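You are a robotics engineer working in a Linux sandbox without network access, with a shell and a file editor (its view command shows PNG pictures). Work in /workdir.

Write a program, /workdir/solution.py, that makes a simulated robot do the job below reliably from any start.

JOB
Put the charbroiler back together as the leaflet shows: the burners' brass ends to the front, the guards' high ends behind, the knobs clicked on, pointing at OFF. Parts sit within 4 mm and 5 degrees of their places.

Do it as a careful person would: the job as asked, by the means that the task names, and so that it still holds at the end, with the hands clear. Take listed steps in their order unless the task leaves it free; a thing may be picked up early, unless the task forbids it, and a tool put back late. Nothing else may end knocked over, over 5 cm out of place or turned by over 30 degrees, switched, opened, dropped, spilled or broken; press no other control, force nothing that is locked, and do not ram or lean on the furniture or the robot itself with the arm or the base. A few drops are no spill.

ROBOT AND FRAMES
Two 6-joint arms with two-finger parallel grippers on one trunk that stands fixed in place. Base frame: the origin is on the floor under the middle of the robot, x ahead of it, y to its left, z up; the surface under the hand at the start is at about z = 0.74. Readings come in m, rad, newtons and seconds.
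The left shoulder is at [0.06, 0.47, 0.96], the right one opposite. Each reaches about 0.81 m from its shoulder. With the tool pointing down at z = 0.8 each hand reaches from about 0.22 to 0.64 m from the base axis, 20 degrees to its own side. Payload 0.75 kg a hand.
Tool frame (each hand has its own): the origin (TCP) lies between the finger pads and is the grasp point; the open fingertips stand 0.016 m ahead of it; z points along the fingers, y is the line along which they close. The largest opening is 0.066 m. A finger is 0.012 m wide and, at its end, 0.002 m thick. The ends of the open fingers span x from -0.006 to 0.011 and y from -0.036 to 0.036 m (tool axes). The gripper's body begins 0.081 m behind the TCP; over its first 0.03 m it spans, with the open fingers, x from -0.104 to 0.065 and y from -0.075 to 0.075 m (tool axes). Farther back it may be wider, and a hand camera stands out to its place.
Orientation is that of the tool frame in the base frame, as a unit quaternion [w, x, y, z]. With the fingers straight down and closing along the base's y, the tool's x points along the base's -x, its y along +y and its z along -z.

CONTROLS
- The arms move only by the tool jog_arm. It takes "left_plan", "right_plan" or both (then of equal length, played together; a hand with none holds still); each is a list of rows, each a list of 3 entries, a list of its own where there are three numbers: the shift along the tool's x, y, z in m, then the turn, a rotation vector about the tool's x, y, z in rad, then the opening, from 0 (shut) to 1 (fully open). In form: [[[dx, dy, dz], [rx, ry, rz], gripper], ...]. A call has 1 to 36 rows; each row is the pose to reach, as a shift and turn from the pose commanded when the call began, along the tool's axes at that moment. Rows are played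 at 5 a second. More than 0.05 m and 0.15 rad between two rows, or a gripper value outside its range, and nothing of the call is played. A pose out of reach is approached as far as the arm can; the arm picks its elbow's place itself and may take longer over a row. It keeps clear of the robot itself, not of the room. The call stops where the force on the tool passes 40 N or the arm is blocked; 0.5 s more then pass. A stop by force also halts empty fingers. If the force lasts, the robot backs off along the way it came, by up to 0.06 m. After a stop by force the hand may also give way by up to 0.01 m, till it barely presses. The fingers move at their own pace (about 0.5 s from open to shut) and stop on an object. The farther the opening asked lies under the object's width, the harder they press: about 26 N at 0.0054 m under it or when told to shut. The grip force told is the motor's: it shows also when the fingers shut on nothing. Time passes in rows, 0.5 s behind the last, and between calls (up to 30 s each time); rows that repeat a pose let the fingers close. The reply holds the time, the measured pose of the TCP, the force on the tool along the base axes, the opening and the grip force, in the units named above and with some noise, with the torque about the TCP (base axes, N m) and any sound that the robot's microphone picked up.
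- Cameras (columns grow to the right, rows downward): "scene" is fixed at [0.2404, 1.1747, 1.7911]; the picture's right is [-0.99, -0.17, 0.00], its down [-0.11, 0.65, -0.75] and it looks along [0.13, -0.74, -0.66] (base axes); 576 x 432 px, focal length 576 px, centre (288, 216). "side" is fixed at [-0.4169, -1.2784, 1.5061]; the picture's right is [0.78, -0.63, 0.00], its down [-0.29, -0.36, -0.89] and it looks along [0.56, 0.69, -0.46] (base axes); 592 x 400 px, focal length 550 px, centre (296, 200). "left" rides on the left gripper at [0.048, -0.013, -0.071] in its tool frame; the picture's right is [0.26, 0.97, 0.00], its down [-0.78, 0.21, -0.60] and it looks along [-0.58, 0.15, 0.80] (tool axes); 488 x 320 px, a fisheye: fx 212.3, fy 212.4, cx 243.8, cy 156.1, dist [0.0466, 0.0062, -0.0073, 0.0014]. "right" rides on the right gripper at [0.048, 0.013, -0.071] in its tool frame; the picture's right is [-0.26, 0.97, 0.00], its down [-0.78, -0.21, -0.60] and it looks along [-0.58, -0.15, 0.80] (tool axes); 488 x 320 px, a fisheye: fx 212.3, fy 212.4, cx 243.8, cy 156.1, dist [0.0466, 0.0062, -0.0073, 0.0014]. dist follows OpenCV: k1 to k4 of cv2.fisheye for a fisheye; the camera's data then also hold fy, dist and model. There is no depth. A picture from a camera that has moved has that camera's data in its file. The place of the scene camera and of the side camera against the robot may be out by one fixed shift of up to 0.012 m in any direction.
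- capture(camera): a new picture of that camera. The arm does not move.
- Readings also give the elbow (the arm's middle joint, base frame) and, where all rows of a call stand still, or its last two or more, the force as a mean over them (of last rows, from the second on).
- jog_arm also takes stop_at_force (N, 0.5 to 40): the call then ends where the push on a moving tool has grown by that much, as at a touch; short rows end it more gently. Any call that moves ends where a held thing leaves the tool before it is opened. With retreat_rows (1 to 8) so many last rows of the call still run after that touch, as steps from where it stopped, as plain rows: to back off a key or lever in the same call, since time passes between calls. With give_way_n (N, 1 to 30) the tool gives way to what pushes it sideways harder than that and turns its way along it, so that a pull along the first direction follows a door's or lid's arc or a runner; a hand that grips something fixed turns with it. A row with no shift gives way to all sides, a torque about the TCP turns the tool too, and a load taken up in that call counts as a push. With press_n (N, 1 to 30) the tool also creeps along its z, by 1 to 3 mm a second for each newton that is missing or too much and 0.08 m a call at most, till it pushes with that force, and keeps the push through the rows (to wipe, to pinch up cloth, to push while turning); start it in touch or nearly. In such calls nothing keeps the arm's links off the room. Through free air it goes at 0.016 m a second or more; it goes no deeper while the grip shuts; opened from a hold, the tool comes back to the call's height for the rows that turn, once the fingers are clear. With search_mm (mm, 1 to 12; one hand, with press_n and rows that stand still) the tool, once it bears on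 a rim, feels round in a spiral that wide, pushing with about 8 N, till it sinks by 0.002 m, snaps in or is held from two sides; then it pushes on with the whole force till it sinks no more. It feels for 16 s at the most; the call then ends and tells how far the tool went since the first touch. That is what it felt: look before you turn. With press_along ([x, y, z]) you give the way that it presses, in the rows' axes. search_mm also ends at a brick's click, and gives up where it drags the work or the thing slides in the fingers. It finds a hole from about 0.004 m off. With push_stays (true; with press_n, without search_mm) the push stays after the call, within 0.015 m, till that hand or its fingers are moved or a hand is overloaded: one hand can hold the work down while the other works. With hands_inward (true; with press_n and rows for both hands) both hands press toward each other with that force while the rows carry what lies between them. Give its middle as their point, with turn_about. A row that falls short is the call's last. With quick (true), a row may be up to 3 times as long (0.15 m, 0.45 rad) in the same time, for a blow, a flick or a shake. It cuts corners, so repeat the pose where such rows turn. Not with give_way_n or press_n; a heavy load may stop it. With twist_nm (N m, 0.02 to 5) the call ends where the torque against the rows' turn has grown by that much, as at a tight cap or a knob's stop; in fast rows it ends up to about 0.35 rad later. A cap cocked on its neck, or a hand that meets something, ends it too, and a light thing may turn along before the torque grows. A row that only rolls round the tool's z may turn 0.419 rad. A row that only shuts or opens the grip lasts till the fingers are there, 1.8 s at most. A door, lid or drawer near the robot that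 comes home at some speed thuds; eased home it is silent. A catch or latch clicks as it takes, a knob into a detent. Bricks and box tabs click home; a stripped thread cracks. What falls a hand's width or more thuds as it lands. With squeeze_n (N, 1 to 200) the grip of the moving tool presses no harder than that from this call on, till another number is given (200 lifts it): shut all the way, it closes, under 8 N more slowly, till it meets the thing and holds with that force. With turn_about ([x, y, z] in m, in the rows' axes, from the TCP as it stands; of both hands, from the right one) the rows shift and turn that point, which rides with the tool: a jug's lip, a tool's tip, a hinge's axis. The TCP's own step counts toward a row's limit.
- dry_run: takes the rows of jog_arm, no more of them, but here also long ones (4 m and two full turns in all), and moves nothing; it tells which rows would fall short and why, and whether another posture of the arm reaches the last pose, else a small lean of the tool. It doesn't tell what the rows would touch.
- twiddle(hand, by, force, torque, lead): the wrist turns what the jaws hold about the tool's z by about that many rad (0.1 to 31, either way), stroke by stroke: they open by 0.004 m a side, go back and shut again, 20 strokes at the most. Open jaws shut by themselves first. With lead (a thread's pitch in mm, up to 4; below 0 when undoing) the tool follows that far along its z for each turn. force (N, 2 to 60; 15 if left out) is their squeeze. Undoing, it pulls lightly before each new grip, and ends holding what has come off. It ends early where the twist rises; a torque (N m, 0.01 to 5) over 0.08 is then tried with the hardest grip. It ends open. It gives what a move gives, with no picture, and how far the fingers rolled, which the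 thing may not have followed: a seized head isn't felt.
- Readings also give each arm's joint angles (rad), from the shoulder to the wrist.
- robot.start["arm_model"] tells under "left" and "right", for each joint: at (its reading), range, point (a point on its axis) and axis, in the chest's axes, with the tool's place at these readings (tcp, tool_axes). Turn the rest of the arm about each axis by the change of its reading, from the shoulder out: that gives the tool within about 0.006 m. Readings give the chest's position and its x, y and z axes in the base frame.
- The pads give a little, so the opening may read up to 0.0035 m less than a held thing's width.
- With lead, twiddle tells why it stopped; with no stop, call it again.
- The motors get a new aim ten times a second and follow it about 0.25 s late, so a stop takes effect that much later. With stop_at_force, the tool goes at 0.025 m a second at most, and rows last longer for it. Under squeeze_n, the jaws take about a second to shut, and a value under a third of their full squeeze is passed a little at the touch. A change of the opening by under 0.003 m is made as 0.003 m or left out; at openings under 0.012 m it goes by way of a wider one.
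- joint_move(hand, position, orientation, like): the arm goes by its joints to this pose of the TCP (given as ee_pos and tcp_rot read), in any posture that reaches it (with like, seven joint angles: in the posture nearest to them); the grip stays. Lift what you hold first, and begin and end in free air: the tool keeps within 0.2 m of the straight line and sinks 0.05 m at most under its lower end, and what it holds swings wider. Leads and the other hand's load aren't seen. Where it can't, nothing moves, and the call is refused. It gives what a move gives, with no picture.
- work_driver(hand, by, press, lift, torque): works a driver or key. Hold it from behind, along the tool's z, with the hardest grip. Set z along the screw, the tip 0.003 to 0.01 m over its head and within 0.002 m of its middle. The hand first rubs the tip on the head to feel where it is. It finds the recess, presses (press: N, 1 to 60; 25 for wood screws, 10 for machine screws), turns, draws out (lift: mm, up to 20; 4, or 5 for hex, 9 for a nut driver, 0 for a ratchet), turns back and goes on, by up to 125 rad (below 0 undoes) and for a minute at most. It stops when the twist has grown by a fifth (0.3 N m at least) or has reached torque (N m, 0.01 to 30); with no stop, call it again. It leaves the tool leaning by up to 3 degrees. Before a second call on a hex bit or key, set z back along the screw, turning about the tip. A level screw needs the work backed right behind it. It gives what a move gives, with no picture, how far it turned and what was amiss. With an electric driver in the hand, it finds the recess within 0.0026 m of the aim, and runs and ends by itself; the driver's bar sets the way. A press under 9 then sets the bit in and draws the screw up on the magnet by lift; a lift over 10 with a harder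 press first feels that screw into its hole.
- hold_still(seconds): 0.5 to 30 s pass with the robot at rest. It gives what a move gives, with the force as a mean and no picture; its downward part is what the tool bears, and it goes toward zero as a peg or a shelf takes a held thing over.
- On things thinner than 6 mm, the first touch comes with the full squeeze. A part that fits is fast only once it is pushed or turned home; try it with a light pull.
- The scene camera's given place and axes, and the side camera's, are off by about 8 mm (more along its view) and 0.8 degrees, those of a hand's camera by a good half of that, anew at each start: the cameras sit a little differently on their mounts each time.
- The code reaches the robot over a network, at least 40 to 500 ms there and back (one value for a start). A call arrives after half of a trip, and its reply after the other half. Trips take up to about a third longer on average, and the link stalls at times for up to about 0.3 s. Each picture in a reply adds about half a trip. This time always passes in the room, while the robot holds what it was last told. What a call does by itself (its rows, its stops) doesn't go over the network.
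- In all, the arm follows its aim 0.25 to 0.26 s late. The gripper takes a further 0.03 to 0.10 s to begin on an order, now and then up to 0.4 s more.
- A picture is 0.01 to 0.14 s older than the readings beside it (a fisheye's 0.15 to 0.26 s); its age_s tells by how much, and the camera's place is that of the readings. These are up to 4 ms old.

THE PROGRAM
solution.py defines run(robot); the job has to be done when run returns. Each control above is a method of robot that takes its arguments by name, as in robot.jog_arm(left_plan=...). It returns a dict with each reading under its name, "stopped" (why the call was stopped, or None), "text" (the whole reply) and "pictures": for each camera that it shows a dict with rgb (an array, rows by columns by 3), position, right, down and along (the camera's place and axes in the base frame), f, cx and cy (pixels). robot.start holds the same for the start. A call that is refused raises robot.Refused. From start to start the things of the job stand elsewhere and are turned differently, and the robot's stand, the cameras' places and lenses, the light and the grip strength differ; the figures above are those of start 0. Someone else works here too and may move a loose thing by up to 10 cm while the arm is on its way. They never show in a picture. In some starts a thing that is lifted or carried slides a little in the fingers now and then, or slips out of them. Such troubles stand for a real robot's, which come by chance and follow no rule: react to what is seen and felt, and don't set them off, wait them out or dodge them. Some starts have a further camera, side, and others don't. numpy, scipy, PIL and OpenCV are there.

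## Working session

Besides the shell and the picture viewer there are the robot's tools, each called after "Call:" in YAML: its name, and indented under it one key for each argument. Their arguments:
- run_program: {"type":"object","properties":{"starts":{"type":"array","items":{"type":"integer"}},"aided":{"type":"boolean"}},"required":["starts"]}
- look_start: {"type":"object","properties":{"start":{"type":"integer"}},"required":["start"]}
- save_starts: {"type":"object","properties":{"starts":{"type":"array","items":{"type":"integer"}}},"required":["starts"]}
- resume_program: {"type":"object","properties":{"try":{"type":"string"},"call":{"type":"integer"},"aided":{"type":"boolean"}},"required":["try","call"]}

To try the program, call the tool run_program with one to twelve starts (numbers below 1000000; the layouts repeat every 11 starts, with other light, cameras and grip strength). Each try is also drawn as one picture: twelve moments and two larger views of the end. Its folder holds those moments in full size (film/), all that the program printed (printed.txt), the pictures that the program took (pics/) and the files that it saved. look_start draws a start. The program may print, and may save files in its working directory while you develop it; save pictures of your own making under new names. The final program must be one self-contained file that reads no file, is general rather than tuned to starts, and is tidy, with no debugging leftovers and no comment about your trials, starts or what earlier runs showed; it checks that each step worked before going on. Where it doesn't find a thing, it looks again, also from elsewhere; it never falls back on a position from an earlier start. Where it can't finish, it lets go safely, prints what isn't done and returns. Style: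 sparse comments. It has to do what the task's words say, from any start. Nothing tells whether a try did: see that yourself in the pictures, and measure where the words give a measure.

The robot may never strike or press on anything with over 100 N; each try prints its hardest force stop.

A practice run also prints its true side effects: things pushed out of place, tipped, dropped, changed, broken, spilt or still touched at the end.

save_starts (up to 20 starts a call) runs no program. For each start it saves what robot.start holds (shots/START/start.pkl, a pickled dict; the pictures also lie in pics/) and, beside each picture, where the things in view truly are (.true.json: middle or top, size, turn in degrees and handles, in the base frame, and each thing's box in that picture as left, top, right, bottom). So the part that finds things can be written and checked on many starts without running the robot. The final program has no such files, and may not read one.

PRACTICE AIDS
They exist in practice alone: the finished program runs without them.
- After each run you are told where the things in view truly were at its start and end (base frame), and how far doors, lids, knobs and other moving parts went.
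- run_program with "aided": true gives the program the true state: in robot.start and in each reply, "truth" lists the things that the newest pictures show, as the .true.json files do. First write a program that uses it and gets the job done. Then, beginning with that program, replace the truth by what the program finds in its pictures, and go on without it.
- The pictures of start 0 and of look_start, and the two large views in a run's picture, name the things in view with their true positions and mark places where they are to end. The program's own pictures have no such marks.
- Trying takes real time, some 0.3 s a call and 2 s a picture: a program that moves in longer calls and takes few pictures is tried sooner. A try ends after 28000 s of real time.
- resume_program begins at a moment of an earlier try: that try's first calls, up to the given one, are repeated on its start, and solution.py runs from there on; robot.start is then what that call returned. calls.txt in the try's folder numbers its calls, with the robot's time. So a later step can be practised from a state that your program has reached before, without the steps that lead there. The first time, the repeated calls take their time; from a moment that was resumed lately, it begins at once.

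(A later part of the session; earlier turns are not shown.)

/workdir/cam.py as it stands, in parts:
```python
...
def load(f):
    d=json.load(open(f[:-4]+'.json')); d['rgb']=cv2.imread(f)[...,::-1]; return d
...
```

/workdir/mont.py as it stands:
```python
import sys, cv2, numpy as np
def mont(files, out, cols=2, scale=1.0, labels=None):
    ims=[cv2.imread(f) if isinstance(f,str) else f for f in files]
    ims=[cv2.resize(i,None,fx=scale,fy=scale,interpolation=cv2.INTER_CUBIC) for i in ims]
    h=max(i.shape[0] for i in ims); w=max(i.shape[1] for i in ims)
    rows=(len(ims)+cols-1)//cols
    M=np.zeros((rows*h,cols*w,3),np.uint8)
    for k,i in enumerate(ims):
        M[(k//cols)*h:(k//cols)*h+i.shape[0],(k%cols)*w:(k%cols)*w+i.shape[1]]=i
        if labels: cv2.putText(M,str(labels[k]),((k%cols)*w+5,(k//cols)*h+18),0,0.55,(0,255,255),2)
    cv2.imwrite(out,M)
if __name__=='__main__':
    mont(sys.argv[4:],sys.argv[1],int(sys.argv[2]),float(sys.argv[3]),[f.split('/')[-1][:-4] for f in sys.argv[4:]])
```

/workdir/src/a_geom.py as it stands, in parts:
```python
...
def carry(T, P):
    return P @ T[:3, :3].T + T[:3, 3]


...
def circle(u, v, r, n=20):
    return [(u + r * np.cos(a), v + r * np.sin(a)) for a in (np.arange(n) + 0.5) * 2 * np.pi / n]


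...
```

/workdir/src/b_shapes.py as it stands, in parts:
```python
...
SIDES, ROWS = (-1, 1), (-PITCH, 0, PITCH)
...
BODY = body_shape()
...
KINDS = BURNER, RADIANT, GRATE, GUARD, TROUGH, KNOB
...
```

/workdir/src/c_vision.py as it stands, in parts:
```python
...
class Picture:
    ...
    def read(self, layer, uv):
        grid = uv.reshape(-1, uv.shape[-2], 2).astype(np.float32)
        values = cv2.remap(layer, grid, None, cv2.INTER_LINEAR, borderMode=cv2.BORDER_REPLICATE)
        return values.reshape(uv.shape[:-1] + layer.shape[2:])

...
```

```bash
cd /workdir && cat src/f_bench.py; cat off.py; cat t.py
```

```text
# ---------------------------------------------------------------- what is known of the bench

class Part:
    def __init__(self, kind, pose):
        self.kind, self.pose = kind, pose
        self.seat = None
        self.level = True

    def points(self):
        return carry(self.pose, self.kind.points)


class View:
    def __init__(self, pic, arm):
        self.pic, self.camera, self.cov = pic, arm.camera(), arm.camera_cov()


def levelled(T, z):
    return flat(T[0, 3], T[1, 3], yaw_of(T), z)


class Bench:
    def __init__(self, robot):
        self.robot = robot
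        self.arms = [Arm(robot, hand) for hand in HANDS]
        self.body, self.parts = None, []
        self.far = {}

    def solids(self, skip=None):
        return [(BODY, self.body)] + [(part.kind.shape, part.pose) for part in self.parts if part is not skip]

    def gap(self, P, skip=None, reach=30 * MM):
        """Least distance of points from the body and the parts, up to reach."""
        least, low, high = reach, P.min(0), P.max(0)
        for shape, pose in self.solids(skip):
            corners = carry(pose, shape.corners)
            if (corners.min(0) < high + least).all() and (corners.max(0) > low - least).all():
                Q = carry(inv(pose), P)
                Q = Q[((Q > shape.low - abs(least)) & (Q < shape.high + abs(least))).all(1)]
                if len(Q):
                    least = min(least, shape.distance(Q).min())
        return least

    # single pictures

    def capture(self, camera):
        return Picture(self.robot.capture(camera=camera)['pictures'][camera])

    def fit(self, view, shape, pose, cov, skip=None, **options):
        into = inv(view.camera)
        A = adjoint(inv(into @ pose))
        others = [(s, into @ T) for s, T in self.solids(skip) if s is not shape or shape is not BODY]
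        return Fit(view.pic, shape, into @ pose, cov + A @ view.cov @ A.T, others, **options)

    def sight(self, arm, fit, pose, freedom=np.zeros((6, 6))):
        """Calibrates an arm from a thing whose pose is known but for some freedom."""
        A = adjoint(inv(fit.pose))
        info = fit.info @ np.linalg.inv(np.eye(6) + freedom @ fit.info)
        arm.calibrate(pose @ inv(fit.pose), A.T @ info @ A)

    def hide_fingers(self, pic, arm):
        for P in fingers_at(arm.opening):
            pic.hide(carry(inv(arm.mount), P), 3)

    def look(self, arm):
        pic = self.capture(arm.hand)
        self.hide_fingers(pic, arm)
        if arm.part:
            self.measure_load(arm, pic)
        fit = self.fit(View(pic, arm), BODY, self.body, np.zeros((6, 6)), tries=1500, runs=1)
        if fit.count > 80 and fit.support > 0.33:
            self.sight(arm, fit, self.body)
            if arm.part:
                arm.part.pose = arm.tool() @ arm.held
        return View(pic, arm)

    def measure_load(self, arm, pic):
        """Finds how the part lies in the fingers, between which it can slide and swing."""
        pads = adjoint(inv(arm.held) @ frame(FINGERTIP - (0, 0, 6 * MM)))
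        cov = pads @ spread((3, 0.4, 2), (0.8, 4, 0.4)) @ pads.T
        fit = Fit(pic, arm.part.kind.shape, inv(arm.mount) @ arm.held, cov)
        if fit.support > 0.3:
            arm.held = arm.mount @ fit.pose
            arm.part.pose = arm.tool() @ arm.held
        return fit

    def measure(self, part, arm, view, doubt):
        """Finds a resting part near where it is thought to be; False if it is not there."""
        kind = part.kind
        turns = {KNOB: np.arange(8) * np.pi / 4, GUARD: (0, np.pi)}.get(kind, (0,)) if part.seat is None else (0,)
        fits = [self.fit(view, kind.shape, part.pose @ frame(R=rz(a)), doubt, part) for a in turns]
        fit = max(fits, key=lambda f: f.merit)
        if fit.support < 0.4 or fit.count < 40:
            return False
        if part.level:
            height = part.pose[2, 3]
            self.sight(arm, fit, levelled(view.camera @ fit.pose, height), spread((100, 100, 0.7), (0.3, 0.3, 50)))
            part.pose = levelled(arm.camera() @ fit.pose, height)
        else:
            part.pose = view.camera @ fit.pose
        return True

    # the first survey

    def guess_body(self):
        """Poses of the body as the fixed cameras show it, likeliest first."""
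        found = []
        for camera in ('scene', 'side'):
            if camera in self.robot.start['pictures']:
                pic = self.capture(camera)
                overhead = Overhead([(pic, pic.pose)], (0.1, 0.95), (-0.55, 0.55), 3 * MM)
                for _, T in overhead.find(BODY, np.arange(-12, 13, 3) * DEG, 8):
                    fit = Fit(pic, BODY, inv(pic.pose) @ T, spread((7, 7, 15), (1, 1, 2.5)), tries=2000, runs=1)
                    found.append((fit.support, levelled(pic.pose @ fit.pose, TABLE)))
        return [T for _, T in sorted(found, key=lambda f: -f[0])]

    def find_mount(self, arm, pics):
        """The camera's place on the hand, from the outline of the open fingers."""
        A, nominal = adjoint(arm.mount), inv(arm.mount)
        fits = [Fit(pic, OPEN_FINGERS, nominal, A @ spread((3, 3, 5.5), 0.35) @ A.T, backlit=True) for pic in pics]
        arm.mount = inv(max(fits, key=lambda f: f.support).pose)

    def adopt(self, arm, shots):
        """Calibrates an arm from its first pictures; False if they do not show the body where it is thought to be."""
        now, good = arm.q, 0
        for k, (arm.q, pic) in enumerate(shots):
            arm.local = np.zeros(6)
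            fit = self.fit(View(pic, arm), BODY, self.body, np.zeros((6, 6)), tries=4000 if good else 20000, runs=3)
            if fit.count > (100 if good else 400) and fit.support > 0.37:
                self.sight(arm, fit, self.body)
                good += 1
        arm.q, arm.local = now, np.zeros(6)
        return good >= 3

    def views_of(self, arm, shots):
        now, views = arm.q, []
        for arm.q, pic in shots:
            views.append(View(pic, arm))
        arm.q = now
        return views

    def support(self, kind, pose, views):
        """How well pictures show a part at about a pose, and the pose that they show."""
        def seen(view):
            uv = view.pic.project(carry(inv(view.camera) @ pose, kind.points))
            shown = view.pic.shows(uv)
            return shown.mean() ** 2 * np.ptp(uv, axis=0).max() if shown.mean() > 0.4 else 0

        doubt = spread((8, 3, 0.5), (0.3, 0.3, 25 if kind is KNOB else 2))
        best = [view for view in sorted(views, key=seen)[-4:] if seen(view)]
        fits = [(view, self.fit(view, kind.shape, pose, doubt, tries=600, runs=1)) for view in best]
        fits = [(view, fit) for view, fit in fits if fit.count]
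        if not fits:
            return 0, pose
        moves = np.median([untwist(inv(pose) @ view.camera @ fit.pose) for view, fit in fits], axis=0)
        return np.mean([fit.support for _, fit in fits]), levelled(pose @ twist(moves), pose[2, 3])

    def missing(self, kind):
        return len(kind.seats) - sum(part.kind is kind for part in self.parts)

    def search_table(self, views, x=(0.12, 0.92), y=(-0.92, 0.88)):
        """Adds the parts that are not accounted for, as far as pictures show them on the table."""
        for view in views:
            for P in BODY_BLOCKS:
                view.pic.hide(carry(inv(view.camera) @ self.body, P), 2)
        overhead = Overhead([(view.pic, view.camera) for view in views], x, y, 2.5 * MM)
        overhead.keep_to_table()
        for kind, least in ((BURNER, 1.0), (GRATE, 0.6), (RADIANT, 0.55), (KNOB, 0.65), (TROUGH, 0.35), (GUARD, 0.35)):
            if not self.missing(kind):
                continue
            for part in self.parts:
                overhead.blank(part.points())
            yaws = np.arange(0, 360 / len(kind.turns), 45 if kind is KNOB else 4) * DEG
            rated = []
            for score, T in overhead.find(kind.shape, yaws, 2 * self.missing(kind) + 4):
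                support, T = self.support(kind, T, views) if score > least else (0, T)
                if support > 0.48:
                    rated.append((support + score / 2, Part(kind, T)))
            for _, part in sorted(rated, key=lambda r: -r[0]):
                if self.missing(kind) and self.gap(part.points()) > -2 * MM and self.apart(part):
                    self.parts.append(part)

    def apart(self, part):
        """Whether the part's outline from above is free of the others'."""
        outline = lambda p: cv2.convexHull((p.points()[:, :2] / MM).astype(np.float32))
        own = outline(part)
        return all(cv2.intersectConvexConvex(own, outline(other))[0] < 0.15 * cv2.contourArea(own)
                   for other in self.parts if other.pose[2, 3] < TABLE + 0.02)
import pickle, time, json, glob
for f in sorted(glob.glob('/workdir/src/*.py')): exec(compile(open(f).read(),f,'exec'))
from mont import mont
np.set_printoptions(precision=3, suppress=True, linewidth=170)
def draw(pic,items,s=2,gamma=.6):
    im=cv2.resize((255*(pic.rgb[...,::-1]/255)**gamma).astype(np.uint8),None,fx=s,fy=s,interpolation=cv2.INTER_CUBIC)
    for e,hit in items:
        for k,uv in enumerate(e.uv):
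            h=1 if hit is None else hit[k]
            cv2.circle(im,tuple(np.rint(((uv+.5)*s-.5)*8).astype(int)),6,(0,255,0) if h>.4 else (0,0,255),-1,cv2.LINE_AA,3)
    return im
def darkmask(pic,hand):
    poly=np.array([[0,320],[0,205],[50,200],[171,122],[186,144],[164,320],[0,320],[408,320],[315,112],[315,84],[488,108],[488,320]])
    if hand=='left': poly=poly*[-1,1]+[487,0]+[-0,10]
    m=np.zeros_like(pic.free); cv2.fillPoly(m,[poly.astype(np.int32)],1); return cv2.dilate(m,np.ones((9,9),np.uint8))
KNAME={'tube burner':'burner','flame radiant':'radiant','cast iron grate':'grate','splash guard':'guard','grease trough':'trough','gas knob':'knob'}
def tpose(t):
    k=KNAME[t['name']]; return k,flat(t['centre'][0],t['centre'][1],(t['yaw']+(0 if k=='trough' else 90))*DEG,t['foot_top_z'][0])
def truth(n):
    seen={}
    for f in glob.glob('/workdir/shots/%d/pics/*.true.json'%n):
        for t in json.load(open(f))['things']: seen[tuple(t['centre'])]=t
    return [tpose(t) for t in seen.values() if t['name'] in KNAME]
def views(run):
    st,log=pickle.load(open('/workdir/runs/%s/log.pkl'%run,'rb')); last=st; out=[]
    for e in log:
        if e[0]=='go': last=e[4]
        elif e[1] in HANDS: out.append((e[1],e[4]['pictures'][e[1]],last))
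    return out
def surveys():
    return {int(d.split('start')[1]):d for d in sorted(glob.glob('/workdir/runs/01[01]_start*'))}
class Fake: pass
def calibrated(n):
    st,log=pickle.load(open(surveys()[n]+'/log.pkl','rb')); r=Fake(); r.start=st
    body,*cal=pickle.load(open('/workdir/cal.pkl','rb'))[n]; V=[]; arms=[]
    for h,c in zip(HANDS,cal):
        arm=Arm(r,h); arm.mount,arm.errors,arm.cov=c; arms.append(arm)
        for q,p in [(q,Picture(p)) for c,q,p in log if c==h][1:]:
            for P in fingers_at(.066): p.hide(carry(inv(arm.mount),P),3)
            arm.q=q; V.append((p,arm.camera(),arm.camera_cov()))
    return body,arms,V,-(arms[0].errors[:3]+arms[1].errors[:3])/2*(1,1,0)
def tmatch(kind,T,tr,off):
    best=(9,0)
    for k,P in tr:
        if k==kind.name: best=min(best,(norm(P[:2,3]-T[:2,3]-off[:2]),min(abs(wrap(yaw_of(P@t)-yaw_of(T)))/DEG for t in kind.turns)))
    return best
exec(open('off.py').read())
import sys
out={}
for n in map(int,sys.argv[1:]):
    st,log=pickle.load(open(surveys()[n]+'/log.pkl','rb')); r=Fake(); r.start=st
    r.capture=lambda camera:{'pictures':{camera:[p for c,q,p in log if c==camera][0]}}
    t=time.time(); B=Bench(r); B.body=B.guess_body()[0]; V=[]
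    for arm in B.arms:
        shots=[(q,Picture(p)) for c,q,p in log if c==arm.hand][1:]
        B.find_mount(arm,[p for _,p in shots[:4]])
        for _,p in shots: B.hide_fingers(p,arm)
        ok=B.adopt(arm,shots); V+=B.views_of(arm,shots); assert ok
    t1=time.time(); B.search_table(V); tr=truth(n); off=-(B.arms[0].errors[:3]+B.arms[1].errors[:3])/2*(1,1,0)
    print(n,'%.0f+%.0fs'%(t1-t,time.time()-t1),len(B.parts),' '.join('%s(%.0f,%.0f)'%(p.kind.name[:2],m[0]*1e3,m[1]) for p in B.parts for m in [tmatch(p.kind,p.pose,tr,off)]),flush=True)
    pickle.dump((B.body,[(a.mount,a.errors,a.cov) for a in B.arms],[(p.kind.name,p.pose) for p in B.parts]),open('view/bench%d.pkl'%n,'wb'))
```

```bash
cd /workdir && cat dev/e4.py; cat dev/e6.py; ls runs dev view | head -120; cat mont.py zoom.py
```

```text
import pickle
np.set_printoptions(precision=1, suppress=True, linewidth=200)
def pose(arm, x, y, z, yaw, pitch):
    return frame((x, y * arm.side, z), rz(yaw * DEG * arm.side) @ ry(-pitch * DEG) @ DOWN)
VIEWS = [(.33, .14, 1.06, -50, 0), (.44, .10, 1.08, 0, 10), (.30, .20, 1.06, -20, -10), (.36, .36, 1.08, -95, 5), (.56, .34, 1.08, 0, 15), (.42, .38, 1.08, 0, 0), (.28, .40, 1.08, 0, -15), (.30, .62, 1.08, 0, -5), (.48, .62, 1.08, 0, 10), (.26, .50, 1.08, 0, 0)]
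def run(robot):
    log = []; arms = [Arm(robot, h) for h in HANDS]
    for a in arms: log.append((a.hand, a.q, robot.start['pictures'][a.hand]))
    for a in arms: a.move([a.joints(pose(a, *VIEWS[-1]))])
    for c in ('scene', 'side'):
        if c in robot.start['pictures']: log.append((c, None, robot.capture(camera=c)['pictures'][c]))
    for a in arms:
        for v in VIEWS:
            q = a.joints(pose(a, *v)); ok = a.move([q], rest=1)
            if not (ok and allowed(q)): print(a.hand, v, allowed(q), ok)
            if v is not VIEWS[-1]: log.append((a.hand, a.q, robot.capture(camera=a.hand)['pictures'][a.hand]))
    pickle.dump(({k: v for k, v in robot.start.items()}, log), open('log.pkl', 'wb'))


def pose(arm, x, y, z, yaw, pitch):
    return frame((x, y * arm.side, z), rz(yaw * DEG * arm.side) @ ry(-pitch * DEG) @ DOWN)
def run(robot):
    L, a = [Arm(robot, h) for h in HANDS]
    for yaw in (90, -90, 0):
        T = pose(a, .25, .34, .95, yaw, 0)
        r = robot.joint_move(hand='right', position=T[:3, 3].tolist(), orientation=np.roll(Rotation.from_matrix(T[:3, :3]).as_quat(), 1).tolist(), like=[0.6, -0.3, 0, 1.9, 0, 1.5, 0.6 + yaw * DEG])
        a.read(r); print(a.q.round(2), r['right_joint angles'])
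        for x in (.20, .215, .23, .245):
            P = [untwist(inv(T) @ pose(a, x, .34, z, yaw, 0)).tolist() for z in (.9, .82, .80, .79, .78, .77, .76)]
            r = robot.dry_run(right_plan=[[s[:3], s[3:], .8] for s in P]); print(yaw, x, r['text'][:260].replace('\n', ' '))
    print({k: v for k, v in r.items() if k != 'text'})
dev:
e1.py
e2.py
e3.py
e4.py
e5.py
e6.py
finger_p.py
shapes_p.py
xkin.py
xlib.py

runs:
002_start1
003_start0
004_start0
005_start0
008_start1
009_start0
010_start2
010_start3
011_start10
011_start11
011_start12
011_start4
011_start5
011_start6
011_start7
011_start8
011_start9
012_start10

view:
a.png
b.png
b0.png
b1.png
b2.png
b3.png
ba_0.png
ba_1.png
ba_10.png
ba_11.png
ba_12.png
ba_13.png
ba_14.png
ba_15.png
ba_16.png
ba_17.png
ba_18.png
ba_19.png
ba_2.png
ba_20.png
ba_21.png
ba_22.png
ba_23.png
ba_24.png
ba_25.png
ba_26.png
ba_27.png
ba_28.png
ba_29.png
ba_3.png
ba_30.png
ba_31.png
ba_32.png
ba_33.png
ba_34.png
ba_35.png
ba_36.png
ba_37.png
ba_38.png
ba_39.png
ba_4.png
ba_40.png
ba_41.png
ba_42.png
ba_43.png
ba_44.png
ba_45.png
ba_46.png
ba_47.png
ba_48.png
ba_49.png
ba_5.png
ba_50.png
ba_51.png
ba_52.png
ba_53.png
ba_54.png
ba_55.png
ba_56.png
ba_57.png
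ba_58.png
ba_59.png
ba_6.png
ba_60.png
ba_61.png
ba_62.png
ba_63.png
ba_64.png
ba_65.png
ba_66.png
ba_67.png
ba_68.png
ba_69.png
ba_7.png
ba_70.png
ba_71.png
ba_72.png
ba_8.png
ba_9.png
bench10.pkl
bench11.pkl
bench12.pkl
bench2.pkl
bench3.pkl
bench4.pkl
bench5.pkl
bench6.pkl
import sys, cv2, numpy as np
def mont(files, out, cols=2, scale=1.0, labels=None):
    ims=[cv2.imread(f) if isinstance(f,str) else f for f in files]
    ims=[cv2.resize(i,None,fx=scale,fy=scale,interpolation=cv2.INTER_CUBIC) for i in ims]
    h=max(i.shape[0] for i in ims); w=max(i.shape[1] for i in ims)
    rows=(len(ims)+cols-1)//cols
    M=np.zeros((rows*h,cols*w,3),np.uint8)
    for k,i in enumerate(ims):
        M[(k//cols)*h:(k//cols)*h+i.shape[0],(k%cols)*w:(k%cols)*w+i.shape[1]]=i
        if labels: cv2.putText(M,str(labels[k]),((k%cols)*w+5,(k//cols)*h+18),0,0.55,(0,255,255),2)
    cv2.imwrite(out,M)
if __name__=='__main__':
    mont(sys.argv[4:],sys.argv[1],int(sys.argv[2]),float(sys.argv[3]),[f.split('/')[-1][:-4] for f in sys.argv[4:]])
import cv2,numpy as np
from mont import mont
def z(f,x0,y0,x1,y1,s=5,lo=None,hi=None,grid=True):
    im=cv2.imread(f)[y0:y1,x0:x1].astype(float)
    l,h=np.percentile(im,[0.5,97]); l=l if lo is None else lo; h=h if hi is None else hi
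    im=(np.clip((im-l)/(h-l),0,1)**0.8*255).astype(np.uint8)
    im=cv2.resize(im,None,fx=s,fy=s,interpolation=cv2.INTER_CUBIC)
    if grid:
        for x in range((x0//20+1)*20,x1,20): cv2.putText(im,str(x),(int((x-x0+.5)*s)-12,22),0,.4,(0,255,0),1); cv2.line(im,(int((x-x0+.5)*s),0),(int((x-x0+.5)*s),8),(0,255,0))
        for y in range((y0//20+1)*20,y1,20): cv2.putText(im,str(y),(10,int((y-y0+.5)*s)+4),0,.4,(0,255,0),1); cv2.line(im,(0,int((y-y0+.5)*s)),(8,int((y-y0+.5)*s)),(0,255,0))
    return im
```

View /workdir/start0/pics/000_scene.png

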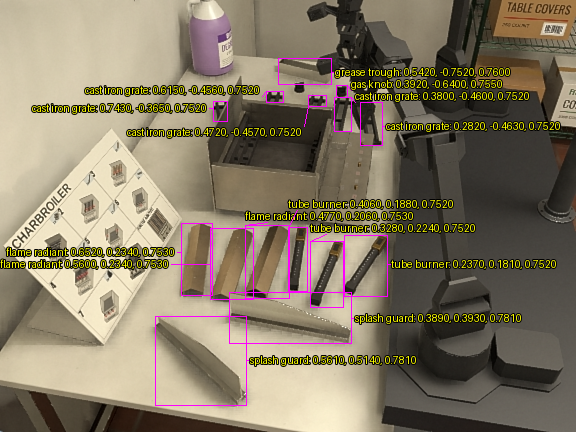

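```bash
cd /workdir && cat > t2.py <<'E'
exec(open('off.py').read())
ims=[]
for n in range(2,13):
    body,cal,parts=pickle.load(open('view/bench%d.pkl'%n,'rb'))
    im=np.full((400,760,3),255,np.uint8)
    px=lambda P:np.c_[380-P[:,1]*400,400-(P[:,0]+.02)*400].astype(np.int32)
    cv2.polylines(im,[cv2.convexHull(px(carry(body,BODY.corners)))],True,(0,0,0),1)
    K={k.name:k for k in KINDS}
    for k,T in parts:
        cv2.fillConvexPoly(im,cv2.convexHull(px(carry(T,K[k].shape.corners))),dict(burner=(0,0,0),radiant=(0,100,200),grate=(90,90,90),guard=(200,100,0),trough=(200,0,200),knob=(0,150,0))[k])
        if k in('burner','guard'): cv2.circle(im,tuple(px(carry(T,np.array([[.1,0,0]])))[0].tolist()),4,(0,0,255),-1)
    for s in SIDES:
        c=tuple(px(np.array([[.06,.47*s]]))[0].tolist())
        for r in (.55,.65): cv2.circle(im,c,int(r*400),(200,200,255),1)
    cv2.line(im,(0,int(400-.19*400)),(760,int(400-.19*400)),(0,200,0))
    ims.append(im)
mont(ims,'view/a.png',3,.65,list(range(2,13)))
E
python3 t2.py
```

```text
(no output)
```

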